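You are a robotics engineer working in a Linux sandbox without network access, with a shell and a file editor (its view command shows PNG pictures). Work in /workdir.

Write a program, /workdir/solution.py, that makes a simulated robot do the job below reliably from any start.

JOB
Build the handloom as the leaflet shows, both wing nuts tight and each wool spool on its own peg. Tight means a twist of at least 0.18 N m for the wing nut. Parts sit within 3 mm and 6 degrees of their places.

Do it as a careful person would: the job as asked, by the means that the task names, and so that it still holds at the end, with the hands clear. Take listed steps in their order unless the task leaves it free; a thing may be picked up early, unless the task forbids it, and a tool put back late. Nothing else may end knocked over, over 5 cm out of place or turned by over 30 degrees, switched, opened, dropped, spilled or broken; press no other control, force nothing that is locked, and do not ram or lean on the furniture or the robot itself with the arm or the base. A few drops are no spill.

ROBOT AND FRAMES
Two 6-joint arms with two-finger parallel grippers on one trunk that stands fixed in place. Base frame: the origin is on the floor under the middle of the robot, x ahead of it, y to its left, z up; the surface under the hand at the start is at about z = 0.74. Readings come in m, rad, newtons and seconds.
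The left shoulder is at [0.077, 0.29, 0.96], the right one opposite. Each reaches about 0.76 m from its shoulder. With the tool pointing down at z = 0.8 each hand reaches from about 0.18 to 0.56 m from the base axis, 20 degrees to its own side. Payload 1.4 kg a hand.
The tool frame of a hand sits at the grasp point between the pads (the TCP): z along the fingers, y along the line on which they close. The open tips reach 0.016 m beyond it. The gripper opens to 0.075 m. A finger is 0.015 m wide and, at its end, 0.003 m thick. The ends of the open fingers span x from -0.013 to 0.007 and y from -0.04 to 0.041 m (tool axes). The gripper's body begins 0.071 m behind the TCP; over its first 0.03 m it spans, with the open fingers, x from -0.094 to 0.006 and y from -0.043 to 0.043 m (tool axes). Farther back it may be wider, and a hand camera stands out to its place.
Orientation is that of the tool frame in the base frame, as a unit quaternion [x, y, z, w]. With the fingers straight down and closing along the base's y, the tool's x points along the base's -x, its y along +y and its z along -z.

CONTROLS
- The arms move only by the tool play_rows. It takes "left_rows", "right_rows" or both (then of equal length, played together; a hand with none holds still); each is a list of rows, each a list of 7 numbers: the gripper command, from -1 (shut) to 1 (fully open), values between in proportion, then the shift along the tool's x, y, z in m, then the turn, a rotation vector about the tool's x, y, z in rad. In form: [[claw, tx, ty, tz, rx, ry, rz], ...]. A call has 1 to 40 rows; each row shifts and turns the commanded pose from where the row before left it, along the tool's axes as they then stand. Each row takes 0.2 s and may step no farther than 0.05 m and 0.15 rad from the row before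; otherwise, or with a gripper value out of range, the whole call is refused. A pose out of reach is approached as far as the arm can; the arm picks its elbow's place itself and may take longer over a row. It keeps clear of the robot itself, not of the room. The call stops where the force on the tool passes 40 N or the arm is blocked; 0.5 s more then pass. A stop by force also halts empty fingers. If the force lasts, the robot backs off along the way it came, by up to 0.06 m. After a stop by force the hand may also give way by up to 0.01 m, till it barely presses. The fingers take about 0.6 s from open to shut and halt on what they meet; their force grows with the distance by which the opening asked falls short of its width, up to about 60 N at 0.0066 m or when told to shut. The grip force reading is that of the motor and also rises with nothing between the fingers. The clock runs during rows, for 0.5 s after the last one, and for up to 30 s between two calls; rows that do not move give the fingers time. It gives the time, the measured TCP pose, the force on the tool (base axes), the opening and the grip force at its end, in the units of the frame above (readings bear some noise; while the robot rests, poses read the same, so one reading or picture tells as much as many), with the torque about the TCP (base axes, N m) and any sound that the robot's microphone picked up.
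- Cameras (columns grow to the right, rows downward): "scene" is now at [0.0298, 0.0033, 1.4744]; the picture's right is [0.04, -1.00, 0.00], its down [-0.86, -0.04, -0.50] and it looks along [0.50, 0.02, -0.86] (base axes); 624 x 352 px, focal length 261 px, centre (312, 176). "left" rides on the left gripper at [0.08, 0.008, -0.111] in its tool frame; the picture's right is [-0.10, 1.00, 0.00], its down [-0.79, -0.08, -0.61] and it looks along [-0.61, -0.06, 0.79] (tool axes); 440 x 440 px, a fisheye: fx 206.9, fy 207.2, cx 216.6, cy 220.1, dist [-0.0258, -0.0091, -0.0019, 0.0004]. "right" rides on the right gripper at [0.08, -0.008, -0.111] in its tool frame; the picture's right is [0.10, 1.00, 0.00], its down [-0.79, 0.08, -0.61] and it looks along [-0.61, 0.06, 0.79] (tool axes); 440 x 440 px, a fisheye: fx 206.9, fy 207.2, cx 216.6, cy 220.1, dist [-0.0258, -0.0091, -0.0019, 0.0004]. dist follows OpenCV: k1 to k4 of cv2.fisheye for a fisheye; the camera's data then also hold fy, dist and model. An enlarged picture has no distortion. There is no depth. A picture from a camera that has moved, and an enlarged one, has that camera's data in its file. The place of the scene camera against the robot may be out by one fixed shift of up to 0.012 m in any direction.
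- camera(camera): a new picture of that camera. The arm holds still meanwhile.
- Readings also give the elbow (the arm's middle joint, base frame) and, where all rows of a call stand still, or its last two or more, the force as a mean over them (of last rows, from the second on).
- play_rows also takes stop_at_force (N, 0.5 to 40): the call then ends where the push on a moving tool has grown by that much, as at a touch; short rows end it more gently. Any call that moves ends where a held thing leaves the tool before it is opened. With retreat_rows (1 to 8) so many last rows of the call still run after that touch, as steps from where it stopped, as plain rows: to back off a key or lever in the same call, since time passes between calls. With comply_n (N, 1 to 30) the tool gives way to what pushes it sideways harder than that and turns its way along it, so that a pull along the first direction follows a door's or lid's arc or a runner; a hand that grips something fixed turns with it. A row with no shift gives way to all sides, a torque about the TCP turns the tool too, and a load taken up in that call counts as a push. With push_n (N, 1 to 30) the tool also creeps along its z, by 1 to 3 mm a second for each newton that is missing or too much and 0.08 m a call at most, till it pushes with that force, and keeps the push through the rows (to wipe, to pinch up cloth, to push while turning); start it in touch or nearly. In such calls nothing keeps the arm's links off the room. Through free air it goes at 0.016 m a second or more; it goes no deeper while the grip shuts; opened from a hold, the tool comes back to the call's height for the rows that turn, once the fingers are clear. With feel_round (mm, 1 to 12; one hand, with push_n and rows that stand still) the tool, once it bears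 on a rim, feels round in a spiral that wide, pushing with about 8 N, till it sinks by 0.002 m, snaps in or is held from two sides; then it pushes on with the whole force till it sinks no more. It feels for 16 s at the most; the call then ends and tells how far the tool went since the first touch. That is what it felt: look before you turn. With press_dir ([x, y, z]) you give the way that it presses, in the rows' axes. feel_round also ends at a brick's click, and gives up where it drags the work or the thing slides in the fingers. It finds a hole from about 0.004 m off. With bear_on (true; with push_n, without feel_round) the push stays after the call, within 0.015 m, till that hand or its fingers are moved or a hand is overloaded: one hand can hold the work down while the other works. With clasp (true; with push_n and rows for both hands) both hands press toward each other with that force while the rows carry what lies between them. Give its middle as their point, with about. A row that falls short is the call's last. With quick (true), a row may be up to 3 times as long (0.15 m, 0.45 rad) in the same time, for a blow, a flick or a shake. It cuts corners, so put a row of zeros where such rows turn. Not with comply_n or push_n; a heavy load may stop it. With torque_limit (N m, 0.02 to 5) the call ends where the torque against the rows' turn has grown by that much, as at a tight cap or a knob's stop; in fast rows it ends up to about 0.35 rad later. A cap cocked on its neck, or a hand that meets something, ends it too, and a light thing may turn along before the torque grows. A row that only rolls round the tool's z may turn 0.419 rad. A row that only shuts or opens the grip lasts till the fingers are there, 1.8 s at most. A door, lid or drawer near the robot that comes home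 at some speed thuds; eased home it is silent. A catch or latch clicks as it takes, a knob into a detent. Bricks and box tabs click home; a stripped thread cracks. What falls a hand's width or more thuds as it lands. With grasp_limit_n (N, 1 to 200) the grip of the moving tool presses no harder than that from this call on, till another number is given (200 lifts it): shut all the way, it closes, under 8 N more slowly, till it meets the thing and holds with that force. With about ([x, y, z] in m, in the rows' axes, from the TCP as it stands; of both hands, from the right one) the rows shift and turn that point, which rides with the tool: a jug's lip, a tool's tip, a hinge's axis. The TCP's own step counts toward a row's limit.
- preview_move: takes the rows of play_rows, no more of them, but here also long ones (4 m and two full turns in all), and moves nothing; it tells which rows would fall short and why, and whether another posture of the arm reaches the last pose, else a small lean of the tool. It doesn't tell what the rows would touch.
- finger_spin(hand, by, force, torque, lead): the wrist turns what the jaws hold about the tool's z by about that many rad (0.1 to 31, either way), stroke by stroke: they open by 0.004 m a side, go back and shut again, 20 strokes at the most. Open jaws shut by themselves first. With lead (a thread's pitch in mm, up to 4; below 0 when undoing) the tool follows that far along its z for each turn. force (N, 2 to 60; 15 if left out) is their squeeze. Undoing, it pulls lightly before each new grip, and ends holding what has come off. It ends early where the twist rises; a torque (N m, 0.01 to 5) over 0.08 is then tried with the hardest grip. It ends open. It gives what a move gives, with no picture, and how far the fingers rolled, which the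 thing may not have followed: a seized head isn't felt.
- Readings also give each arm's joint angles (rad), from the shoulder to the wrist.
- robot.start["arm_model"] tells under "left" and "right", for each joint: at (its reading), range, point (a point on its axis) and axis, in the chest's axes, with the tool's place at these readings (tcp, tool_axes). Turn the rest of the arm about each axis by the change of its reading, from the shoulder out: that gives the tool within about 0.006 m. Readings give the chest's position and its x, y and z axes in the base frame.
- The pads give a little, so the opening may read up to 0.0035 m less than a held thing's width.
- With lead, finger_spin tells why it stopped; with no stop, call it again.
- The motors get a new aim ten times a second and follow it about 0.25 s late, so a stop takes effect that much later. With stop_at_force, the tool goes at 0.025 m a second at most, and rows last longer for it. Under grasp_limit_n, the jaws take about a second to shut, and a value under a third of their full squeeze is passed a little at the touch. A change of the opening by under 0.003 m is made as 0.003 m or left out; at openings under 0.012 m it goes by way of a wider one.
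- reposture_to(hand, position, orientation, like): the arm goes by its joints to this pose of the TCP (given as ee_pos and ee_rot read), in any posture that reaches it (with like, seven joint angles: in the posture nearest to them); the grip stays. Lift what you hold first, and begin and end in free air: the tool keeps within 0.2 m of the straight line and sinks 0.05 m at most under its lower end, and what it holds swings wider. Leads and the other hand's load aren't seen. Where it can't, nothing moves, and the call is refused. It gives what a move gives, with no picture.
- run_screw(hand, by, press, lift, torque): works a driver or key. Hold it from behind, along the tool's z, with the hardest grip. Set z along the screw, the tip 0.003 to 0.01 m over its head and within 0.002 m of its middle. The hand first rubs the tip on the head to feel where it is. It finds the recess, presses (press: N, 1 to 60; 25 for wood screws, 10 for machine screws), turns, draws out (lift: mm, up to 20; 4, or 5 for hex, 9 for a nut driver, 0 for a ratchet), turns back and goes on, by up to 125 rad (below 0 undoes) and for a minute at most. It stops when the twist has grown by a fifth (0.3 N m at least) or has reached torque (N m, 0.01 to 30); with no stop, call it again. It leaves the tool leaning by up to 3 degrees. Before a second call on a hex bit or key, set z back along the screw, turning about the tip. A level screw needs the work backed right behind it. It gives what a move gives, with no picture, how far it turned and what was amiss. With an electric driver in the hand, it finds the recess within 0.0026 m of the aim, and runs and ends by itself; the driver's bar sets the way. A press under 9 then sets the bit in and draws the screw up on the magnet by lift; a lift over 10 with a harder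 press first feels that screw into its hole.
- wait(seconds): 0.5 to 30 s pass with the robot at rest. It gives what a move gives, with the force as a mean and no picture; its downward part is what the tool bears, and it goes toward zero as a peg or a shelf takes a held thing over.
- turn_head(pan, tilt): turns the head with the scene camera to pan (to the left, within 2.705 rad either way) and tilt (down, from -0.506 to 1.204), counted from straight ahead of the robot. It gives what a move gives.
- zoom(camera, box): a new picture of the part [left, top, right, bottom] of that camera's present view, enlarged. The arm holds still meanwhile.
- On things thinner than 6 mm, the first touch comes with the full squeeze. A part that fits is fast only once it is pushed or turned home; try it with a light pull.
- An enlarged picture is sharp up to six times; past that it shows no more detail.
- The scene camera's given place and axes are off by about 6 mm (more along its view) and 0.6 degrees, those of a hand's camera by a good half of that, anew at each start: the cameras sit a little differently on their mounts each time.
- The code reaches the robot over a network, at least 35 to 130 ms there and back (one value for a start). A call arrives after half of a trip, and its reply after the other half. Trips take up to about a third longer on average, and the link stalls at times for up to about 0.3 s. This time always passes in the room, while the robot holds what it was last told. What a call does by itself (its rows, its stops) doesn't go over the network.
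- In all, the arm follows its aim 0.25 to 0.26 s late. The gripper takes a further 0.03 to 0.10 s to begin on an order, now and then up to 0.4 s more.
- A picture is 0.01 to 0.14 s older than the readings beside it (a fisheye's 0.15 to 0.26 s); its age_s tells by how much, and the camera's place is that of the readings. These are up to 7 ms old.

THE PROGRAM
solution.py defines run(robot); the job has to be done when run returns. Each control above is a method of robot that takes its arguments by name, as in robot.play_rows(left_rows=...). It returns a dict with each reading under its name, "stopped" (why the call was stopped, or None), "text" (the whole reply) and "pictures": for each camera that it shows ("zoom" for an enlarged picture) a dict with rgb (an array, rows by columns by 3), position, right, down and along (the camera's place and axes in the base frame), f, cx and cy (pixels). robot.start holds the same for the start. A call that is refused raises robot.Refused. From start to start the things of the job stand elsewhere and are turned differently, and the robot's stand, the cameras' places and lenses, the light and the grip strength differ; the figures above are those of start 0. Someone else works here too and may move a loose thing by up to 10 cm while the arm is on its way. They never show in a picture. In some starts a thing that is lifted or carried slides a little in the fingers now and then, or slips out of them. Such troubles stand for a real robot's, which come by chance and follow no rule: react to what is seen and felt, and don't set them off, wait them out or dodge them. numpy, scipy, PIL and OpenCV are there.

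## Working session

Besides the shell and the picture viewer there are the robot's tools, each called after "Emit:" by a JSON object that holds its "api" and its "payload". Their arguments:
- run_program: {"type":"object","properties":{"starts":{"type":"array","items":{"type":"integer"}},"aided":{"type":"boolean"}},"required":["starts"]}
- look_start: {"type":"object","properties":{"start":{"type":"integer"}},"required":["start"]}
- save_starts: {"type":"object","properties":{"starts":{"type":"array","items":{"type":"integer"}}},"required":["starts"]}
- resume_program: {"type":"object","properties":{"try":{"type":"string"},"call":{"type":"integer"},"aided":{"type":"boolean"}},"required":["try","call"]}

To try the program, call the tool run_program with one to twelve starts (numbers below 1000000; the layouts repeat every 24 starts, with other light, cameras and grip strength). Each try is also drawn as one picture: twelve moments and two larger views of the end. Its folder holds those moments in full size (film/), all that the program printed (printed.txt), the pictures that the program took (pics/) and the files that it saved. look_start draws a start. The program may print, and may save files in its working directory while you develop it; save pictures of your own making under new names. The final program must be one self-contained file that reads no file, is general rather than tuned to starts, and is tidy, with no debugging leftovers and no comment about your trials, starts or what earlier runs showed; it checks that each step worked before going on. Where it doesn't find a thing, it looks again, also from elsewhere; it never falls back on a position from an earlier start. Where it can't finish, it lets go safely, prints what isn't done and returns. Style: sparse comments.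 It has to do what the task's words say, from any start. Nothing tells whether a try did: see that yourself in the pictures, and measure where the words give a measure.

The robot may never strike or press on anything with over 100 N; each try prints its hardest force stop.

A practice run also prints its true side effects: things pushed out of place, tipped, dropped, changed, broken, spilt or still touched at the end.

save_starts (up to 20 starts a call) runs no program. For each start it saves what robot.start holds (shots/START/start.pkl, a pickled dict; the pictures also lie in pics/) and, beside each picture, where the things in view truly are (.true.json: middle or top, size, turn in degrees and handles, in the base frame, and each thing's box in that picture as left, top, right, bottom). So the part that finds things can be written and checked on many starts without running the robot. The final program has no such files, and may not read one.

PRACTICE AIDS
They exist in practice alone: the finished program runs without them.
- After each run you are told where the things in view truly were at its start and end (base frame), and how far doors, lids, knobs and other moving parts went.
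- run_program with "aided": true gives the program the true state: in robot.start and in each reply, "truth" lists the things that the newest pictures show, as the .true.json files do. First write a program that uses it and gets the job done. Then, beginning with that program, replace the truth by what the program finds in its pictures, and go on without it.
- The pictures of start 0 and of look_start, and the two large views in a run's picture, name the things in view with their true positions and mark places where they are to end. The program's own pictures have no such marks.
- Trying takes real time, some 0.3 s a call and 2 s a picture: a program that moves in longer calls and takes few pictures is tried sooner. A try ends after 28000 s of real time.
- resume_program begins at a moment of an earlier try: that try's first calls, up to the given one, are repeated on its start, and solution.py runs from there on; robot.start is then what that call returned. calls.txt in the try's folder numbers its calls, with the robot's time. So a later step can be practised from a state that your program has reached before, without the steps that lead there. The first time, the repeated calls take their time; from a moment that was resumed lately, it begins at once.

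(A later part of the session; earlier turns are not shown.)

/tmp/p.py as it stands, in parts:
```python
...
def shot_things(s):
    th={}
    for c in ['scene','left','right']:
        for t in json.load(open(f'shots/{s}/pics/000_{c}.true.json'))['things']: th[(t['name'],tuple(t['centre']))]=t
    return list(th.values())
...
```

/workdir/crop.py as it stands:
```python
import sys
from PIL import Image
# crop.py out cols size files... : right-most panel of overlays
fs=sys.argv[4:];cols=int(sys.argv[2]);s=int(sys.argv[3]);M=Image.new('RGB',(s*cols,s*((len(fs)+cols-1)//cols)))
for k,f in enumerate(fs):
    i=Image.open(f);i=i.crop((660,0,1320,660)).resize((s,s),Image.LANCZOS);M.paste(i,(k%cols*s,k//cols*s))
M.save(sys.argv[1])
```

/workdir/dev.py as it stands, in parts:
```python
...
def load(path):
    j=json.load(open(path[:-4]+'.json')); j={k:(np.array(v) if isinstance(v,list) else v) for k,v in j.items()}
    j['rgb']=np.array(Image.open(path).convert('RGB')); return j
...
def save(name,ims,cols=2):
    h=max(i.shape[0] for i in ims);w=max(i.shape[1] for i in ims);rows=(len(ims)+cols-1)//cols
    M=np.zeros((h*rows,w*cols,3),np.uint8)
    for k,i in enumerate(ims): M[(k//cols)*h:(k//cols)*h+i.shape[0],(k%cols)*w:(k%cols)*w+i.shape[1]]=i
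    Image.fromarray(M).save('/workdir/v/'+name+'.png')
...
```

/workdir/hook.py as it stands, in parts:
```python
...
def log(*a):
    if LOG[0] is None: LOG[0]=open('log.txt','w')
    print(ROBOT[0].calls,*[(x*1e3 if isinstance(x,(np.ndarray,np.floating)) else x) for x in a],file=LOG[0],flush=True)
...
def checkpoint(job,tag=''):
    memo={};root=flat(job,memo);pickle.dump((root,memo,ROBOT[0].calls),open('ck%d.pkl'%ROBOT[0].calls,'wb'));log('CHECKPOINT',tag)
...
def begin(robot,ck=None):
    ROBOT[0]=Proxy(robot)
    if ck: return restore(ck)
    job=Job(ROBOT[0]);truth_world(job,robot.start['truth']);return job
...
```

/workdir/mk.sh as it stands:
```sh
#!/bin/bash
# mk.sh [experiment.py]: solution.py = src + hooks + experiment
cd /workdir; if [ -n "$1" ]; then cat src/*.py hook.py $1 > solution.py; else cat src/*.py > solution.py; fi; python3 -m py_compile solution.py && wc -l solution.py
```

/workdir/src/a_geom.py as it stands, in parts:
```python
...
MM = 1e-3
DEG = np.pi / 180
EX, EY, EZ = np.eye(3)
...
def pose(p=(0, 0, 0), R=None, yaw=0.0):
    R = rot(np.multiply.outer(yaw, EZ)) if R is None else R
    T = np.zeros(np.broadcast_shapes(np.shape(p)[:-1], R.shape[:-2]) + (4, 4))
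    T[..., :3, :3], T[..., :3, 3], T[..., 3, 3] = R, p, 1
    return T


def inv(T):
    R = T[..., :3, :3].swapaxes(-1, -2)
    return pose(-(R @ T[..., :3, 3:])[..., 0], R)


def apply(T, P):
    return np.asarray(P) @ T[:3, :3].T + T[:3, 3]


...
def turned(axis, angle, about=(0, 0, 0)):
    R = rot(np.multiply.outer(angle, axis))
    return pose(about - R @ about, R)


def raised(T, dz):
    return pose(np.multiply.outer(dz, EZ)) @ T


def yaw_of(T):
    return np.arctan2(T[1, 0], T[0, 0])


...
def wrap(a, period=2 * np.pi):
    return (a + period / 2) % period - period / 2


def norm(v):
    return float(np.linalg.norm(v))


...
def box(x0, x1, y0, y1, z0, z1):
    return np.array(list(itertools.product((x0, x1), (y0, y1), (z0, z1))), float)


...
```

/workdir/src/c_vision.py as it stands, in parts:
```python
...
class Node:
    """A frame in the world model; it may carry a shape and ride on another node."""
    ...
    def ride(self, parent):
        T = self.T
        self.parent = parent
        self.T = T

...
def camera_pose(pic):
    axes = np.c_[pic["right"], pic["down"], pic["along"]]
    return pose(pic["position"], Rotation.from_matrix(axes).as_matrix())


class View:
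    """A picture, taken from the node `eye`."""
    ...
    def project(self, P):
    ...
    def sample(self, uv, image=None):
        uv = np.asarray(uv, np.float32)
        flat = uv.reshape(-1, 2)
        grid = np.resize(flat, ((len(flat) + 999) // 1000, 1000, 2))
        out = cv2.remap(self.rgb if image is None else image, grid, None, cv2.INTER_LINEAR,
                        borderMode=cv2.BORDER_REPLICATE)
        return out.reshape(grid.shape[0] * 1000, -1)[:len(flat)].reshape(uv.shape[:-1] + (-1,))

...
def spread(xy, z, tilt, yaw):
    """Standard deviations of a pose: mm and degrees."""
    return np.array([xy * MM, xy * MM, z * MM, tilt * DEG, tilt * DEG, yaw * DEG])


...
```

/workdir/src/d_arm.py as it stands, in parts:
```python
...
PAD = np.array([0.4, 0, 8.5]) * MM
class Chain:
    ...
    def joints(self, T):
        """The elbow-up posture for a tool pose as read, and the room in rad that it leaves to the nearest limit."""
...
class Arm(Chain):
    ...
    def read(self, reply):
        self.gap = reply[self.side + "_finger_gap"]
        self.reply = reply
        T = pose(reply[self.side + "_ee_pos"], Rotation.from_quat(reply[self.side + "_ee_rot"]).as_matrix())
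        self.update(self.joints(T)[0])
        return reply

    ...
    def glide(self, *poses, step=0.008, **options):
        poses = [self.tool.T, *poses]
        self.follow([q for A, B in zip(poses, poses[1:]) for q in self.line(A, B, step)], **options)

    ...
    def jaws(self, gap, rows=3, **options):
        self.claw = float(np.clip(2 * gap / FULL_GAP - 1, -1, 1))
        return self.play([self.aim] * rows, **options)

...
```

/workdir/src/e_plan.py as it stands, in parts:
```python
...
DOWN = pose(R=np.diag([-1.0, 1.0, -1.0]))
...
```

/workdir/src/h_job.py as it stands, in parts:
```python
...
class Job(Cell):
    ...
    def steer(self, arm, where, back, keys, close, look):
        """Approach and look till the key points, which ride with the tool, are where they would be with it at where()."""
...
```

```bash
cd /workdir; cat runs/026_start0/log.txt | cut -c1-250
```

```text
457   move r 8 miss [ 0.6 -0.5  0.7  0.3 -0.3 -0.2] F [-6.11, -4.19, -3.73] gap 29.7
459 look r creep [0. 0. 0.] agree 0.93 tool [ 0.  -0.5 -0.   0.1 -0.  -0.2] base 110/0.95 d[ 0.1  0.3  0.  -0.   0.  -0. ] | wing nut 209/0.96 d[ 1.3  0.9 -0.  -0.4  0.3 -0.5]  1.5s
459 free [  40.9  -100.26  199.67] yaw 60 [([0.37, -0.09, 0.955], -120.0, 0)] M [0.09, -0.02, 0.05] F [-4.8, -4.2, -2.2]
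461   move r 7 miss [-0.1  0.  -0.9 -0.1 -0.1  0.4] F [3.51, 1.51, 1.47] gap 0.0
463 look r creep [0. 0. 0.] agree 0.86 tool [-0.1 -1.3  0.3  0.   0.  -0.3] base 112/0.89 d[-0.1  0.6  0.  -0.  -0.  -0.1] | wing nut 204/0.94 d[-0.4  0.7 -0.3 -0.  -0.3  0.1]  1.5s
463 over [  40.87 -100.07  199.4 ] yaw 60 [([0.37, -0.09, 0.955], -120.0, 0)] M [-0.02, 0.08, 0.04] F [2.7, 0.7, 0.2]
465   move r 37 miss [ 3.2 -8.5  0.8 -1.7 -0.9 -0.7] F [-2.22, -6.29, -1.5] gap 0.0
465 F [-1.6, -6.1, -1.5]
466   move r 7 miss [-0.5 -1.8 -0.4  0.  -0.3 -0.3] F [-4.39, -2.28, -3.17] gap 0.0
470 look r creep [0. 0. 0.] agree 0.88 tool [-0.4  1.1  0.5 -0.  -0.1  0.2] base 170/0.94 d[-0.1 -0.4 -0.   0.   0.1  0.1] | wing nut 210/0.93 d[ 0.4 -0.4 -0.2  0.6  0.7 -7.2]  1.4s
470 cranked 2 [  41.08 -100.01  199.28] yaw -145 [([0.37, -0.09, 0.955], -145.0, 0)] M [0.05, -0.06, -0.09] F [-4.5, -2.7, -2.4]
470 CHECKPOINT 
472   move r 39 miss [ 0.3 -0.9 -0.6  0.2  0.2 -0.4] F [4.98, 4.0, 2.45] gap 0.0
472 F [3.1, 3.4, 2.0]
473   move r 7 miss [ 0.2 -0.8 -0.9  0.3 -0.1 -0.1] F [-4.39, -4.44, -3.18] gap 0.0
477 look r creep [0. 0. 0.] agree 0.72 tool [ 0.3 -1.   0.4 -0.  -0.  -0.2] base 164/0.91 d[-0.3  0.6 -0.   0.  -0.  -0. ] | wing nut 197/0.66 d[-0.   1.  -0.5  1.3  1.2 -0.6]  1.7s
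477 cranked 2 [ 41.53 -99.53 198.8 ] yaw 28 [([0.37, -0.09, 0.955], -160.0, 0)] M [0.02, -0.04, 0.07] F [-3.8, -3.0, -1.6]
477 CHECKPOINT 
479   move r 39 miss [ -3.6 -12.5   1.3  -2.4   0.2  -0.5] F [-3.98, -6.5, -1.05] gap 0.0
479 F [-2.8, -6.5, -0.3]
480   move r 7 miss [ 1.3 -0.   0.9  0.  -0.3 -0.3] F [-5.13, -2.53, -3.24] gap 0.0
484 look r creep [0. 0. 0.] agree 0.78 tool [-0.4  1.1 -0.2 -0.   0.1  0.1] base 166/0.93 d[ 0.2 -0.3 -0.   0.  -0.1  0.1] | wing nut 213/0.93 d[-0.3 -0.8  1.  -0.6 -0.9  4.9]  1.5s
484 cranked 2 [  41.12 -100.04  199.82] yaw -165 [([0.37, -0.09, 0.955], -165.0, 0)] M [-0.03, 0.01, -0.06] F [-4.2, -1.4, -2.2]
484 CHECKPOINT 
485   move r 24 miss [-0.5  1.8  0.4  0.5  0.3  0.1] F [4.43, 2.63, 2.11] gap 0.0
485 F [3.7, 2.1, 1.6]
486   move r 7 miss [-1.  -0.2 -0.   0.4  0.1  0.1] F [-4.47, -4.73, -3.46] gap 0.0
490 look r creep [0. 0. 0.] agree 0.85 tool [ 0.4 -1.2  0.3 -0.  -0.  -0.2] base 163/0.95 d[-0.2  0.3 -0.   0.  -0.1 -0.1] | wing nut 218/0.60 d[-0.5  0.5  0.1  1.6  0.9 -2.1]  1.6s
490 cranked 1 [ 41.48 -99.71 199.89] yaw -161 [([0.37, -0.09, 0.955], -167.0, 0)] M [0.04, -0.01, 0.06] F [-4.0, -3.2, -2.8]
490 CHECKPOINT 
491   move r 23 miss [ 0.4  0.9 -0.8  0.4  0.9  0. ] F [4.52, 3.68, 1.71] gap 0.0
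491 F [3.2, 2.9, 2.0]
492   move r 7 miss [ 0.2 -1.9 -0.4 -0.   0.4  0.1] F [-2.35, -2.89, -2.2] gap 0.0
496 look r creep [0. 0. 0.] agree 0.92 tool [ 0.3  0.3 -0.2  0.  -0.   0. ] base 168/0.95 d[ 0.3  0.1 -0.  -0.   0.   0.2] | wing nut 214/0.94 d[-0.1  0.2  0.5 -1.7 -0.7  0.3]  1.5s
496 cranked 1 [ 40.66 -99.77 200.35] yaw 13 [([0.37, -0.089, 0.955], -167.0, 0)] M [0.06, -0.01, 0.04] F [-1.2, -2.4, -1.6]
496 CHECKPOINT 
497   move r 23 miss [ -4.8 -12.6   0.2  -2.6   0.7  -0.7] F [-5.77, -5.4, -1.54] gap 0.0
497 F [-3.4, -4.1, -0.6]
498   move r 7 miss [-0.1 -0.8 -0.3  0.1 -0.1 -0.3] F [-5.04, -2.68, -2.68] gap 0.0
502 look r creep [0. 0. 0.] agree 0.88 tool [-0.4  1.   0.  -0.  -0.   0.2] base 166/0.99 d[ 0.2 -0.3  0.  -0.   0.1  0.1] | wing nut 214/0.93 d[ 0.3 -0.7  0.1 -0.7  0.  -7. ]  1.3s
502 cranked 1 [  40.2  -100.27  200.51] yaw 12 [([0.37, -0.09, 0.955], -168.0, 0)] M [-0.06, 0.02, -0.11] F [-4.0, -2.2, -2.1]
502 CHECKPOINT 
503   move r 22 miss [ -4.8 -12.2  -1.4  -2.6   0.9  -0.4] F [-5.9, -5.79, -1.3] gap 0.0
503 F [-4.7, -4.1, -0.8]
504   move r 7 miss [ 1.9 -0.3  1.1  0.3 -0.3 -0. ] F [-6.15, -2.56, -3.71] gap 0.0
508 look r creep [0. 0. 0.] agree 0.85 tool [-0.3 -0.1  0.1 -0.1  0.  -0. ] base 161/0.93 d[-0.1 -0.1 -0.   0.  -0.  -0.2] | wing nut 212/0.96 d[-0.  -0.2  0.1 -0.5  0.1  0.4]  1.6s
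508 cranked 1 [  40.78 -100.12  200.66] yaw 12 [([0.37, -0.09, 0.955], -168.0, 0)] M [0.0, -0.08, -0.1] F [-4.6, -1.7, -2.8]
508 CHECKPOINT 
```

```bash
cd /workdir && ls runs/026_start0/film runs/026_start0/o && ./py crop.py v/a.png 3 440 runs/026_start0/o/{0459,0470,0477,0484,0496,0508}.jpg
```

```text
runs/026_start0/film:
00_660s.png
01_660s.png
02_696s.png
03_696s.png
04_696s.png
05_734s.png
06_734s.png
07_774s.png
08_774s.png
09_774s.png
10_777s.png
11_777s.png

runs/026_start0/o:
0459.jpg
0463.jpg
0470.jpg
0477.jpg
0484.jpg
0490.jpg
0496.jpg
0502.jpg
0508.jpg
```

View /workdir/v/a.png

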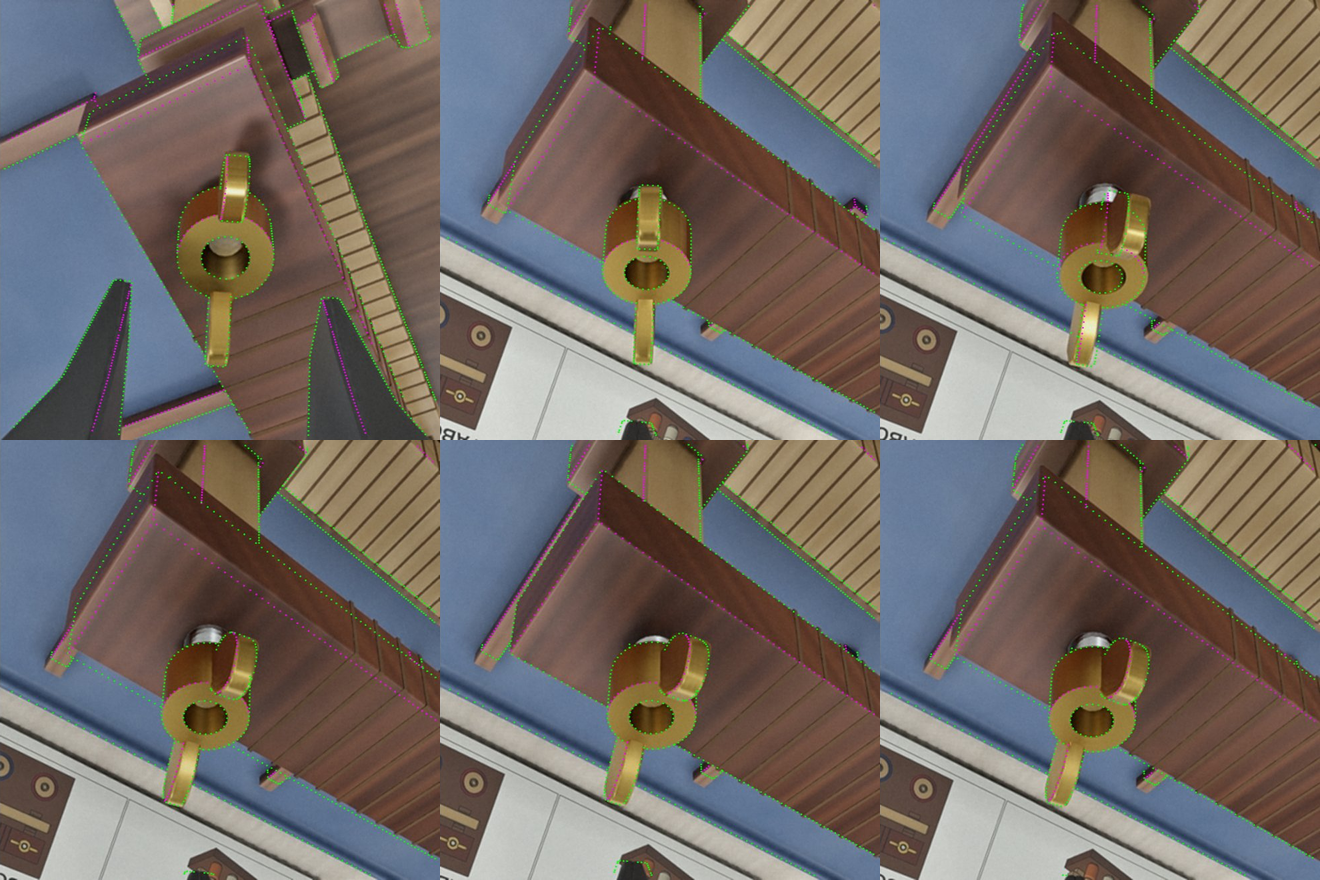

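```bash
cd /workdir && cat > x/e9.py <<'EOF'
@guarded
def run(robot):
    job=begin(robot,'/workdir/runs/025_start0/ck455.pkl');arm=job.arms[1];part=arm.held
    R=job.robot
    def nut(): return [(t['centre'],t['yaw'],t['tilt']) for t in R.truth if 'nut' in t['name'] and t['centre'][2]>0.9]
    def look(tag=None):
        focus=[part.p+box(-20,20,-20,20,-5,20)*MM]
        job.look(arm,focus,{job.base:spread(0.5,0.05,0.05,0.3),part:spread(1,1.5,0.3,5)})
        if tag: log(tag,apply(inv(job.base.T),part.p),'yaw %.0f'%(yaw_of(part.T)/DEG),nut())
    arm.held=None;part.ride(job.base)
    log(arm.low,arm.high)
    G=pose((0,0,0.0095))@DOWN@pose(-PAD)
    part.T=pose(part.p,yaw=60*DEG)
    for k in range(9):
        arm.jaws(0.054,rows=4)
        a=yaw_of(arm.tool.T@inv(DOWN));a0=wrap(yaw_of(part.T)-np.pi/2,np.pi)+np.pi/2+0
        a0=a0 if a0<125*DEG else a0-np.pi/2*0
        at=lambda a,dz=0:pose(part.p+[0,0,dz],yaw=a)@G
        arm.glide(*[at(x,0.003) for x in np.linspace(a,a0,8)[1:]],step=0.012);look('before')
        arm.jaws(0.03,rows=3)
        job.steer(arm,lambda:at(a0),0.014*EZ,lambda:[PAD],0.7*MM,look)
        arm.jaws(0,rows=5,grasp_limit_n=200)
        T=arm.tool.T;c=part.p;M=[]
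        for j in range(1,7):
            arm.glide(raised(turned(EZ,-j*30*DEG,c)@T,-0.0001*j),step=0.012);M.append(R.last['right_moment'][2])
        log('gap',arm.gap,'Mz',M,'q',arm.q[-1],'yaw %.0f'%(yaw_of(arm.tool.T@inv(DOWN))/DEG))
        part.T=pose(part.p,yaw=yaw_of(arm.tool.T@inv(DOWN)));checkpoint(job)
        if max(M)>0.3: break
    arm.jaws(0.04,rows=4);look('end')
EOF
./mk.sh x/e9.py
```

```text
1266 solution.py
```

Emit:
{"api": "resume_program", "payload": {"try": "025_start0", "call": 455, "aided": true}}

```text
start 0: the program ran to its end; ended at 709 s after 22 calls; force stops 0; side effects: lm nut0 is still touched; picture: runs/027_start0/film.png
truly, at the start (base frame, m): loom post middle [0.454, -0.19, 0.846], turned -90.0 degrees; forked bracket middle [0.488, 0.186, 0.756], turned -136.0 degrees; loom post middle [0.526, -0.19, 0.846], turned -90.0 degrees; forked bracket middle [0.446, 0.342, 0.756], turned 96.0 degrees; thick lower beam middle [0.528, 0.01, 0.765], turned -90.0 degrees; heddle rod middle [0.405, -0.309, 0.761], turned 0.0 degrees; dark top beam middle [0.458, 0.01, 0.762], turned -90.0 degrees; red wool spool middle [0.417, 0.285, 0.771], turned -95.0 degrees; blue wool spool middle [0.287, 0.35, 0.771], turned 112.0 degrees; cream wool spool middle [0.527, 0.345, 0.771], turned -80.0 degrees; orange wool spool middle [0.316, 0.278, 0.771], turned 155.0 degrees; wing nut middle [0.269, -0.184, 0.756], turned 97.0 degrees; wing nut middle [0.337, -0.199, 0.756], turned -147.0 degrees; loom base middle [0.33, 0.01, 0.774], turned -90.0 degrees; blue tray middle [0.405, 0.01, 0.753], turned -90.0 degrees; loom leaflet middle [0.71, 0.019, 0.873], turned -91.0 degrees
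truly, at the end (base frame, m): loom post middle [0.37, -0.09, 0.851], turned -1.0 degrees; forked bracket middle [0.353, -0.089, 0.867], turned -91.0 degrees; loom post middle [0.37, 0.11, 0.851], turned 0.0 degrees; forked bracket middle [0.446, 0.342, 0.756], turned 96.0 degrees; thick lower beam middle [0.37, 0.01, 0.799], turned -90.0 degrees; heddle rod middle [0.405, -0.309, 0.761], turned 0.0 degrees; dark top beam middle [0.371, 0.009, 0.93], turned -90.0 degrees; red wool spool middle [0.417, 0.285, 0.771], turned -95.0 degrees; blue wool spool middle [0.287, 0.35, 0.771], turned 112.0 degrees; cream wool spool middle [0.527, 0.345, 0.771], turned -80.0 degrees; orange wool spool middle [0.316, 0.278, 0.771], turned 155.0 degrees; wing nut middle [0.37, -0.089, 0.955], turned 121.0 degrees; wing nut middle [0.337, -0.199, 0.756], turned -147.0 degrees; loom base middle [0.33, 0.01, 0.774], turned -90.0 degrees; blue tray middle [0.405, 0.01, 0.753], turned -90.0 degrees; loom leaflet middle [0.71, 0.019, 0.873], turned -91.0 degrees
EXC Setback("out of the right arm's reach")
```

```bash
cd /workdir; grep -vE " look |  move |CHECK" runs/027_start0/log.txt | cut -c1-250
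```

```text
455 [-2443.09 -1395.89   174.91 -1493.89   174.91 -1919.49] [2879.42 1919.49 2914.33 1493.89 2966.69 1919.49]
459 before [  40.75 -100.25  200.29] yaw 60 [([0.37, -0.09, 0.955], -120.0, 0)]
463   steer [-1.04  2.01  0.35]
466   steer [-0.51  0.69  0.84]
469   steer [-0.42 -0.5  -0.75]
472   steer [-0.17 -0.05 -1.09]
477 Traceback (most recent call last):
  File "solution.py", line 1230, in run
    try: f(robot)
         ~^^^^^^^
  File "solution.py", line 1262, in run
    arm.glide(raised(turned(EZ,-j*30*DEG,c)@T,-0.0001*j),step=0.012);M.append(R.last['right_moment'][2])
    ~~~~~~~~~^^^^^^^^^^^^^^^^^^^^^^^^^^^^^^^^^^^^^^^^^^^^^^^^^^^^^^^
  File "solution.py", line 698, in glide
    self.follow([q for A, B in zip(poses, poses[1:]) for q in self.line(A, B, step)], **options)
                                                              ~~~~~~~~~^^^^^^^^^^^^
  File "solution.py", line 693, in line
    raise Setback("out of the %s arm's reach" % self.side)
<run_path>.Setback: out of the right arm's reach
```

```bash
cd /workdir && python3 - <<'EOF'
s=open('x/e9.py').read()
s=s.replace("a0=wrap(yaw_of(part.T)-np.pi/2,np.pi)+np.pi/2+0","a0=wrap(yaw_of(part.T)-np.pi/2,np.pi)+np.pi/2")
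s=s.replace("turned(EZ,-j*30*DEG,c)","turned(EZ,-j*(a0+55*DEG)/6,c)").replace("range(9)","range(14)")
s=s.replace("job.steer(arm,lambda:at(a0),0.014*EZ,lambda:[PAD],0.7*MM,look)","job.steer(arm,lambda:at(a0),0.014*EZ,lambda:[PAD],1.2*MM,look)")
open('x/e9.py','w').write(s)
EOF
./mk.sh x/e9.py
```

```text
1266 solution.py
```

Emit:
{"api": "resume_program", "payload": {"try": "025_start0", "call": 455, "aided": true}}

```text
start 0: the program ran to its end; ended at 1104 s after 209 calls; force stops 0; side effects: lm nut0 is still touched; picture: runs/028_start0/film.png
truly, at the start (base frame, m): loom post middle [0.454, -0.19, 0.846], turned -90.0 degrees; forked bracket middle [0.488, 0.186, 0.756], turned -136.0 degrees; loom post middle [0.526, -0.19, 0.846], turned -90.0 degrees; forked bracket middle [0.446, 0.342, 0.756], turned 96.0 degrees; thick lower beam middle [0.528, 0.01, 0.765], turned -90.0 degrees; heddle rod middle [0.405, -0.309, 0.761], turned 0.0 degrees; dark top beam middle [0.458, 0.01, 0.762], turned -90.0 degrees; red wool spool middle [0.417, 0.285, 0.771], turned -95.0 degrees; blue wool spool middle [0.287, 0.35, 0.771], turned 112.0 degrees; cream wool spool middle [0.527, 0.345, 0.771], turned -80.0 degrees; orange wool spool middle [0.316, 0.278, 0.771], turned 155.0 degrees; wing nut middle [0.269, -0.184, 0.756], turned 97.0 degrees; wing nut middle [0.337, -0.199, 0.756], turned -147.0 degrees; loom base middle [0.33, 0.01, 0.774], turned -90.0 degrees; blue tray middle [0.405, 0.01, 0.753], turned -90.0 degrees; loom leaflet middle [0.71, 0.019, 0.873], turned -91.0 degrees
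truly, at the end (base frame, m): loom post middle [0.361, -0.084, 0.852], turned -16.0 degrees; forked bracket middle [0.345, -0.08, 0.869], turned -106.0 degrees; loom post middle [0.409, 0.11, 0.852], turned -13.0 degrees; forked bracket middle [0.446, 0.342, 0.756], turned 96.0 degrees; thick lower beam middle [0.382, 0.014, 0.8], turned -104.0 degrees; heddle rod middle [0.405, -0.309, 0.761], turned 0.0 degrees; dark top beam middle [0.39, 0.01, 0.931], turned -105.0 degrees; red wool spool middle [0.417, 0.285, 0.771], turned -95.0 degrees; blue wool spool middle [0.287, 0.35, 0.771], turned 112.0 degrees; cream wool spool middle [0.527, 0.345, 0.771], turned -80.0 degrees; orange wool spool middle [0.316, 0.278, 0.771], turned 155.0 degrees; wing nut middle [0.365, -0.086, 0.949], turned -101.0 degrees; wing nut middle [0.337, -0.199, 0.756], turned -147.0 degrees; loom base middle [0.341, 0.023, 0.776], turned -103.0 degrees; blue tray middle [0.405, 0.01, 0.753], turned -90.0 degrees; loom leaflet middle [0.71, 0.019, 0.873], turned -91.0 degrees
EXC Refused('row 1 steps farther than a row can; nothing moved')
```

```bash
cd /workdir; grep -vE " look |  move |CHECK|steer" runs/028_start0/log.txt | cut -c1-250
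```

```text
455 [-2443.09 -1395.89   174.91 -1493.89   174.91 -1919.49] [2879.42 1919.49 2914.33 1493.89 2966.69 1919.49]
459 before [ 40.83 -99.97 199.85] yaw 60 [([0.37, -0.09, 0.955], -120.0, 0)]
473 gap 0.0158 Mz [0.09, 0.08, 0.09, 0.08, 0.1, 0.1] q 1444.4360947612054 yaw -55
478 before [  40.54 -100.21  198.91] yaw -54 [([0.37, -0.09, 0.954], 126.0, 0)]
489 gap 0.0158 Mz [0.12, 0.08, 0.07, 0.09, 0.07, 0.08] q 1443.3446868615104 yaw -55
493 before [  40.66 -100.34  198.42] yaw -54 [([0.37, -0.09, 0.954], -54.0, 0)]
507 gap 0.0158 Mz [0.08, 0.09, 0.12, 0.13, 0.06, 0.08] q 1453.1504659413495 yaw -55
511 before [  40.63 -100.82  198.32] yaw -54 [([0.37, -0.09, 0.953], 126.0, 0)]
525 gap 0.0158 Mz [0.06, 0.1, 0.1, 0.07, 0.09, 0.08] q 1446.501263585275 yaw -55
529 before [  40.5  -100.66  197.5 ] yaw -53 [([0.37, -0.09, 0.953], -53.0, 0)]
540 gap 0.0158 Mz [0.07, 0.09, 0.12, 0.12, 0.09, 0.08] q 1441.4673744865013 yaw -55
545 before [  40.46 -100.64  196.81] yaw -52 [([0.37, -0.09, 0.952], 128.0, 0)]
556 gap 0.0158 Mz [0.08, 0.13, 0.12, 0.09, 0.08, 0.07] q 1432.8266950809386 yaw -54
560 before [  40.52 -100.72  196.47] yaw -51 [([0.37, -0.09, 0.951], -51.0, 0)]
574 gap 0.0158 Mz [0.06, 0.08, 0.06, 0.11, 0.07, 0.08] q 1434.8211160888661 yaw -54
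578 before [  40.51 -100.73  195.75] yaw -51 [([0.37, -0.09, 0.951], 129.0, 0)]
589 gap 0.0158 Mz [0.07, 0.06, 0.04, 0.07, 0.11, 0.08] q 1432.4787126462206 yaw -54
594 before [  40.84 -100.54  195.15] yaw -51 [([0.37, -0.089, 0.95], -51.0, 0)]
605 gap 0.0158 Mz [0.05, 0.08, 0.09, 0.07, 0.07, 0.1] q 1438.1086292410785 yaw -55
610 before [  40.9  -100.88  194.66] yaw -51 [([0.37, -0.09, 0.95], 129.0, 0)]
621 gap 0.0158 Mz [0.1, 0.07, 0.08, 0.05, 0.06, 0.07] q 1442.758226130566 yaw -54
625 before [  40.77 -100.64  194.06] yaw -50 [([0.37, -0.089, 0.949], -50.0, 0)]
636 gap 0.0158 Mz [0.06, 0.07, 0.1, 0.08, 0.09, 0.12] q 1436.7626581023242 yaw -54
640 before [  40.6  -100.61  193.06] yaw -49 [([0.37, -0.089, 0.948], 131.0, 0)]
651 gap 0.0147 Mz [0.07, 0.08, 0.08, 0.1, 0.11, 0.17] q 1431.7323779115127 yaw -54
655 before [  40.92 -100.74  192.58] yaw -53 [([0.37, -0.09, 0.948], -32.0, 0)]
663 Traceback (most recent call last):
  File "solution.py", line 1230, in run
    try: f(robot)
         ~^^^^^^^
  File "solution.py", line 1262, in run
    arm.glide(raised(turned(EZ,-j*(a0+55*DEG)/6,c)@T,-0.0001*j),step=0.012);M.append(R.last['right_moment'][2])
    ~~~~~~~~~^^^^^^^^^^^^^^^^^^^^^^^^^^^^^^^^^^^^^^^^^^^^^^^^^^^^^^^^^^^^^^
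  File "solution.py", line 698, in glide
    self.follow([q for A, B in zip(poses, poses[1:]) for q in self.line(A, B, step)], **options)
    ~~~~~~~~~~~^^^^^^^^^^^^^^^^^^^^^^^^^^^^^^^^^^^^^^^^^^^^^^^^^^^^^^^^^^^^^^^^^^^^^^^^^^^^^^^^^
  File "solution.py", line 1219, in follow
    try: return _follow(self,path,**kw)
                ~~~~~~~^^^^^^^^^^^^^^^^
  File "solution.py", line 676, in follow
    why = self.play(list(self.unfold(np.array(aims + aims[-1:] * 2))[1]), **options)
  File "solution.py", line 660, in play
    reply = self.read(self.robot.play_rows(**{self.side + "_rows": rows}, **options))
                      ~~~~~~~~~~~~~~~~~~~~^^^^^^^^^^^^^^^^^^^^^^^^^^^^^^^^^^^^^^^^^^
  File "solution.py", line 1132, in f
    out=getattr(s.r,k)(**kw);s.calls+=1
           ~~~~~~~~~~~~^^
Refused: row 1 steps farther than a row can; nothing moved
```

```bash
cd /workdir; awk '$1>=636' runs/028_start0/log.txt | grep -v "^ " | cut -c1-210 | head -50; ls runs/028_start0/*.pkl
```

```text
636   move r 6 miss [ 3.  -0.1  1.1 -0.1  0.3  0.6] F [3.2, 2.4, 0.9] gap 15.8
636 gap 0.0158 Mz [0.06, 0.07, 0.1, 0.08, 0.09, 0.12] q 1436.7626581023242 yaw -54
636 CHECKPOINT 
638   move r 35 miss [-0.8  0.5  0.5  0.4  0.1  0.7] F [5.61, 4.44, 1.88] gap 53.7
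640 look r creep [0. 0. 0.] agree 0.85 tool [ 0.6 -0.3 -0.8 -0.2 -0.  -0. ] base 330/0.92 d[ 0.1  0.1  0.   0.   0.  -0. ] | wing nut 198/0.97 d[ 0.5  0.  -0.4  0.  -0.   4.7]  1.6s
640 before [  40.6  -100.61  193.06] yaw -49 [([0.37, -0.089, 0.948], 131.0, 0)]
642   move r 9 miss [ 0.6 -0.5  1.5  0.   0.   0.5] F [0.59, -0.78, 2.16] gap 29.7
644 look r creep [0. 0. 0.] agree 0.84 tool [-0.3  0.4  0.5  0.2  0.  -0. ] base 281/0.95 d[-0.1 -0.1 -0.  -0.  -0.   0.1] | wing nut 199/0.95 d[ 0.  -0.1  0.   0.  -0.1 -0.2]  1.7s
644   steer [-0.28 -0.06 -1.94]
646   move r 6 miss [ 0.6 -1.4  0.  -0.2 -0.2  0.1] F [-4.6, -3.92, 0.27] gap 15.8
647   move r 6 miss [-0.3 -1.2 -0.1 -0.1 -0.1  0.2] F [-4.8, -3.62, -0.06] gap 15.8
648   move r 6 miss [ 0.2 -0.2  0.2 -0.2  0.1  0.2] F [-4.13, -2.87, -0.31] gap 15.8
649   move r 6 miss [ 1.2 -0.4  0.8  0.1  0.1  0.3] F [5.3, 3.89, 1.81] gap 15.8
650   move r 6 miss [ 1.5 -1.1  0.5 -0.3 -0.2  0.4] F [6.41, 3.85, 2.57] gap 15.6
651   move r 6 miss [ 1.6 -1.1  0.9 -0.1  0.   0.8] F [5.22, 2.94, 1.76] gap 14.7
651 gap 0.0147 Mz [0.07, 0.08, 0.08, 0.1, 0.11, 0.17] q 1431.7323779115127 yaw -54
651 CHECKPOINT 
653   move r 35 miss [-0.3  0.5  1.   0.3  0.3  0.8] F [2.3, 1.5, 0.0] gap 53.7
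655 look r creep [0. 0. 0.] agree 0.82 tool [ 0.3 -0.4 -0.5 -0.2 -0.  -0.1] base 318/0.89 d[ 0.1  0.   0.   0.   0.1 -0. ] | wing nut 220/0.69 d[ 0.5 -0.2 -0.6  0.1  0.1  1.3]  1.5s
655 before [  40.92 -100.74  192.58] yaw -53 [([0.37, -0.09, 0.948], -32.0, 0)]
657   move r 9 miss [ 0.2  0.6  0.9 -0.  -0.   0.2] F [0.68, -0.78, 2.2] gap 29.7
659 look r creep [0. 0. 0.] agree 0.82 tool [-0.3  0.5  0.7  0.2 -0.   0.1] base 278/0.89 d[ 0.1  0.1 -0.   0.   0.  -0. ] | wing nut 210/0.66 d[-0.3  0.3 -0.2 -0.   0.  -0.4]  1.4s
659   steer [-0.16 -0.8  -1.85]
661   move r 6 miss [-1.5 -0.8 -0.1 -0.3  0.2  1.8] F [-5.84, -3.12, -0.27] gap 14.9
662   move r 6 miss [-6.8  2.   0.8 -0.1  1.1  6.3] F [-8.79, -4.61, -0.23] gap 15.0
663   move r 7 miss [-5.9  0.8  1.6 -0.7  0.5  9.3] F [-8.17, -3.33, 0.02] gap 18.3
663   move r 8 miss [-6.   1.6  1.7 -0.5  0.7 39.4] F [-8.17, -3.33, 0.02] gap 18.3
663 Traceback (most recent call last):
Refused: row 1 steps farther than a row can; nothing moved
runs/028_start0/ck473.pkl
runs/028_start0/ck489.pkl
runs/028_start0/ck507.pkl
runs/028_start0/ck525.pkl
runs/028_start0/ck540.pkl
runs/028_start0/ck556.pkl
runs/028_start0/ck574.pkl
runs/028_start0/ck589.pkl
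runs/028_start0/ck605.pkl
runs/028_start0/ck621.pkl
runs/028_start0/ck636.pkl
runs/028_start0/ck651.pkl
```

```bash
cd /workdir && ls runs/028_start0/o | tail -12; ./py crop.py v/a.png 3 440 $(ls runs/028_start0/o/*.jpg | tail -6)
```

```text
0578.jpg
0582.jpg
0594.jpg
0598.jpg
0610.jpg
0614.jpg
0625.jpg
0629.jpg
0640.jpg
0644.jpg
0655.jpg
0659.jpg
```

View /workdir/v/a.png

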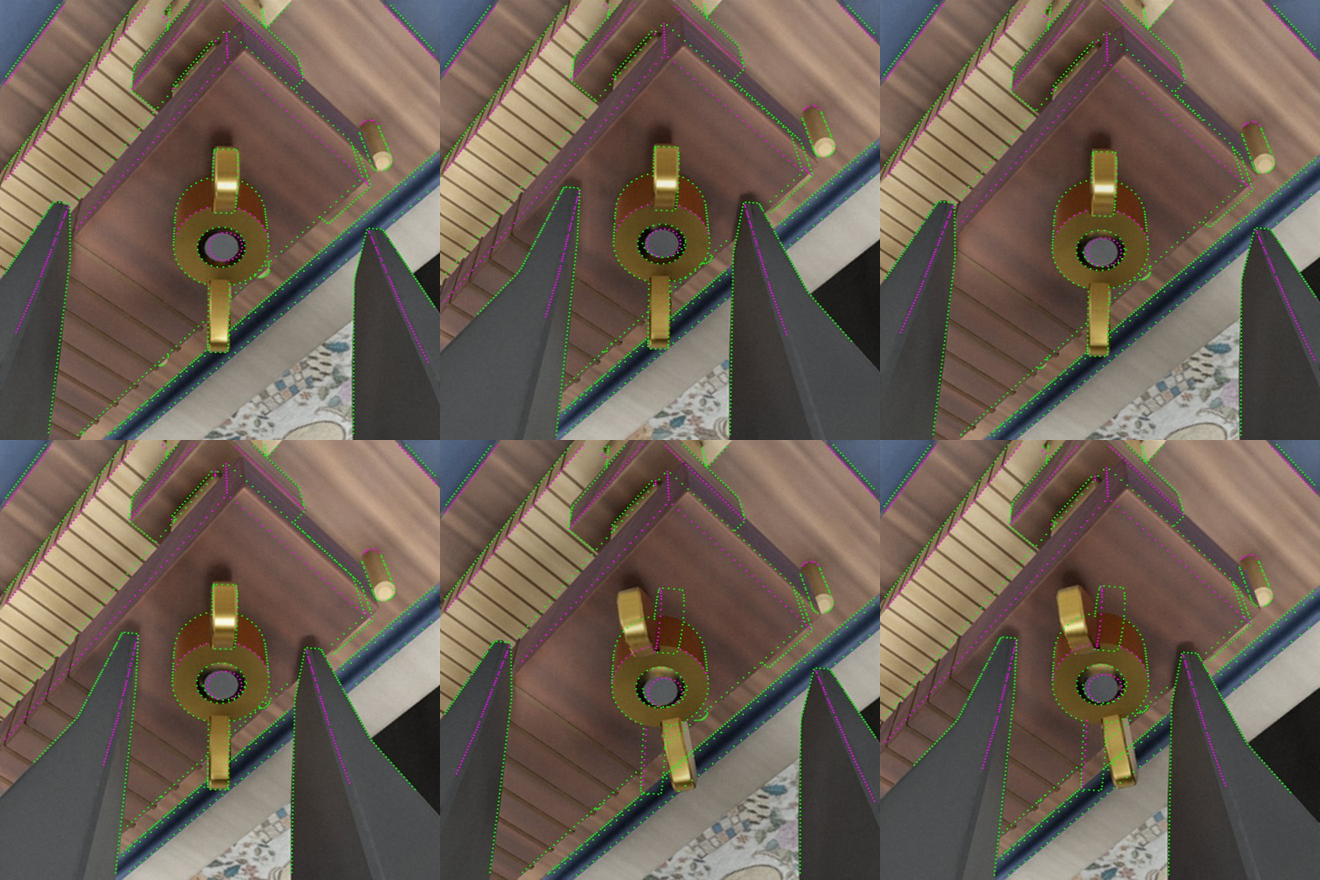

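```bash
cd /workdir && cat > /tmp/t.py <<'EOF'
from dev import *
exec(open('/tmp/p.py').read().split("leans=np")[0].split("from dev import *")[1])
r=R();r.start=pickle.load(open('shots/0/start.pkl','rb'));arms=[Arm(r,h) for h in ('left','right')]
B=set()
for s in range(24):
    rod=[t for t in shot_things(s) if 'rod' in t['name']]
    if rod: b=np.array(rod[0]['centre'])-[0.075,-0.3195,0.015];B.add((round(b[0],2),round(b[1],2)));print(s,b[:2].round(3)*1e3,end='; ')
print()
Y=np.arange(-180,181,3)
for b in sorted(B):
    for sy in (0.1,-0.1):
        txt=''
        for arm in arms:
            p=np.array([b[0]+0.04,b[1]+sy,0.955]);res=[]
            for l in (0,15,25,35,45,55):
                room=arm.joints(pose(p,yaw=Y*DEG)@turned(EY,-l*DEG)@DOWN@pose(-PAD))[1]>0.05
                best=cur=0
                for x in room: cur=cur+1 if x else 0;best=max(best,cur)
                res.append(max(best-1,0)*3)
            txt+=' %s r=%.2f %s'%(arm.side[0],norm(p[:2]-arm.shoulder[:2]),res)
        print(b,sy,txt)
EOF
./py /tmp/t.py
```

```text
0 [330.  11.]; 1 [430. -89.]; 2 [380. -39.]; 3 [444.  46.]; 4 [380. -39.]; 5 [380.  11.]; 6 [ 380. -140.]; 7 [380. -89.]; 8 [380.  11.]; 9 [380. -39.]; 10 [330.  11.]; 11 [430. -89.]; 12 [380.  60.]; 13 [380. -39.]; 14 [380.  60.]; 15 [380. -89.]; 16 [380.  60.]; 17 [380.  11.]; 18 [ 330. -140.]; 19 [430. -39.]; 20 [380.  11.]; 21 [380.  11.]; 22 [330. -39.]; 23 [ 380. -140.]; 
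(np.float64(0.33), np.float64(-0.14)) 0.1  l r=0.46 [0, 120, 144, 150, 153, 150] r r=0.40 [45, 186, 177, 171, 165, 159]
(np.float64(0.33), np.float64(-0.14)) -0.1  l r=0.62 [0, 0, 0, 0, 30, 78] r r=0.32 [225, 210, 195, 183, 168, 153]
(np.float64(0.33), np.float64(-0.04)) 0.1  l r=0.39 [63, 195, 183, 171, 165, 159] r r=0.48 [0, 87, 135, 147, 147, 150]
(np.float64(0.33), np.float64(-0.04)) -0.1  l r=0.54 [0, 0, 0, 93, 117, 129] r r=0.35 [225, 210, 198, 180, 171, 156]
(np.float64(0.33), np.float64(0.01)) 0.1  l r=0.36 [225, 207, 189, 177, 171, 159] r r=0.51 [0, 0, 75, 120, 135, 141]
(np.float64(0.33), np.float64(0.01)) -0.1  l r=0.50 [0, 0, 108, 135, 144, 144] r r=0.37 [225, 210, 189, 177, 168, 159]
(np.float64(0.38), np.float64(-0.14)) 0.1  l r=0.50 [0, 0, 117, 135, 141, 147] r r=0.44 [0, 144, 156, 156, 156, 156]
(np.float64(0.38), np.float64(-0.14)) -0.1  l r=0.65 [0, 0, 0, 0, 0, 54] r r=0.36 [225, 210, 192, 180, 168, 162]
(np.float64(0.38), np.float64(-0.09)) 0.1  l r=0.46 [0, 114, 144, 150, 150, 150] r r=0.48 [0, 87, 135, 147, 147, 150]
(np.float64(0.38), np.float64(-0.09)) -0.1  l r=0.61 [0, 0, 0, 0, 54, 90] r r=0.38 [225, 210, 186, 177, 168, 159]
(np.float64(0.38), np.float64(-0.04)) 0.1  l r=0.43 [6, 159, 162, 162, 159, 156] r r=0.51 [0, 0, 90, 126, 138, 144]
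(np.float64(0.38), np.float64(-0.04)) -0.1  l r=0.57 [0, 0, 0, 48, 96, 114] r r=0.39 [60, 198, 180, 174, 168, 156]
(np.float64(0.38), np.float64(0.01)) 0.1  l r=0.41 [39, 183, 174, 168, 165, 159] r r=0.55 [0, 0, 0, 84, 114, 126]
(np.float64(0.38), np.float64(0.01)) -0.1  l r=0.53 [0, 0, 6, 102, 123, 135] r r=0.42 [24, 174, 168, 168, 162, 156]
(np.float64(0.38), np.float64(0.06)) 0.1  l r=0.39 [75, 204, 183, 174, 168, 159] r r=0.58 [0, 0, 0, 0, 81, 105]
(np.float64(0.38), np.float64(0.06)) -0.1  l r=0.50 [0, 0, 117, 135, 141, 147] r r=0.44 [0, 144, 156, 156, 156, 156]
(np.float64(0.43), np.float64(-0.09)) 0.1  l r=0.50 [0, 0, 102, 132, 141, 144] r r=0.51 [0, 0, 75, 120, 135, 141]
(np.float64(0.43), np.float64(-0.09)) -0.1  l r=0.64 [0, 0, 0, 0, 0, 66] r r=0.42 [15, 168, 168, 162, 162, 156]
(np.float64(0.43), np.float64(-0.04)) 0.1  l r=0.47 [0, 90, 135, 144, 150, 150] r r=0.55 [0, 0, 0, 84, 114, 126]
(np.float64(0.43), np.float64(-0.04)) -0.1  l r=0.60 [0, 0, 0, 0, 63, 96] r r=0.44 [0, 150, 156, 159, 156, 156]
(np.float64(0.44), np.float64(0.05)) 0.1  l r=0.45 [0, 141, 153, 159, 159, 153] r r=0.62 [0, 0, 0, 0, 42, 87]
(np.float64(0.44), np.float64(0.05)) -0.1  l r=0.55 [0, 0, 0, 84, 111, 126] r r=0.49 [0, 0, 123, 141, 147, 147]
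```

```bash
cd /workdir && cat mosaic.py | head -40; cat > /tmp/t.py <<'EOF'
from dev import *
ims=[]
for s in (1,3,9,13,14,19):
    d=pickle.load(open(f'mos/{s}.pkl','rb'))
    if s==1: print(type(d),[ (k,type(v),getattr(v,'shape',None)) for k,v in (d.items() if isinstance(d,dict) else enumerate(d))])
EOF
./py /tmp/t.py
```

```text
from dev import *
import os
def build(d):
    sc=load(sorted(glob.glob(d+'/pics/*_scene.png'))[-1])
    M=cv2.resize(sc['rgb'],None,fx=6,fy=6,interpolation=cv2.INTER_CUBIC)
    for f in sorted(glob.glob(d+'/pics/*_zoom.png')):
        z=load(f);k=6*sc['f']/z['f']
        ox,oy=6*sc['cx']-z['cx']*k,6*sc['cy']-z['cy']*k
        assert abs(k-1)<0.002,k
        x,y=int(round(ox)),int(round(oy));h,w=z['rgb'].shape[:2]
        M[y:y+h,x:x+w]=z['rgb'][:M.shape[0]-y,:M.shape[1]-x]
    big=dict(sc,rgb=M,f=sc['f']*6,cx=sc['cx']*6,cy=sc['cy']*6)
    t0,t1,r=pickle.load(open(d+'/truth.pkl','rb'))
    return sc,big,t1
if __name__=='__main__':
    os.makedirs('mos',exist_ok=True);ims=[]
    for d in glob.glob('runs/01[12]_start*'):
        s=int(d.split('start')[1]);sc,big,t=build(d)
        pickle.dump((sc,big,t),open(f'mos/{s}.pkl','wb'))
        b=dict(centre=np.array([x for x in t if 'rod' in x['name']][0]['centre'])-[0.075,-0.319,0])
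        v=View(big,Node('e',camera_pose(big)));u=v.project(np.array([b['centre'][0]+0.35,b['centre'][1],0.79])).astype(int)
        ims.append(big['rgb'][u[1]-110:u[1]+90,u[0]-300:u[0]+300])
    save('a',ims,3)
<class 'tuple'> [(0, <class 'dict'>, None), (1, <class 'dict'>, None), (2, <class 'list'>, None)]
```

```bash
cd /workdir && cat > /tmp/t.py <<'EOF'
from dev import *
ims=[]
for s in (1,3,9,13,14,19):
    sc,big,t=pickle.load(open(f'mos/{s}.pkl','rb'))
    v=View(big,Node('e',camera_pose(big)))
    X,Y=np.meshgrid(np.arange(0.86,0.14,-0.0018),np.arange(0.62,-0.68,-0.0018),indexing='ij')
    uv=v.project(np.stack([X,Y,X*0+0.746],-1));ims.append(v.sample(uv,cv2.GaussianBlur(v.rgb,(0,0),1.2)).astype(np.uint8))
    print(s,sc['f'],(uv.reshape(-1,2).min(0)/6).round(),(uv.reshape(-1,2).max(0)/6).round())
save('a',ims,2)
EOF
./py /tmp/t.py
```

```text
1 267.1 [70. 87.] [577. 282.]
3 270.3 [67. 87.] [580. 284.]
9 274.5 [63. 85.] [584. 286.]
13 268.6 [69. 87.] [579. 283.]
14 284.5 [55. 81.] [594. 289.]
19 288.1 [51. 80.] [598. 291.]
```

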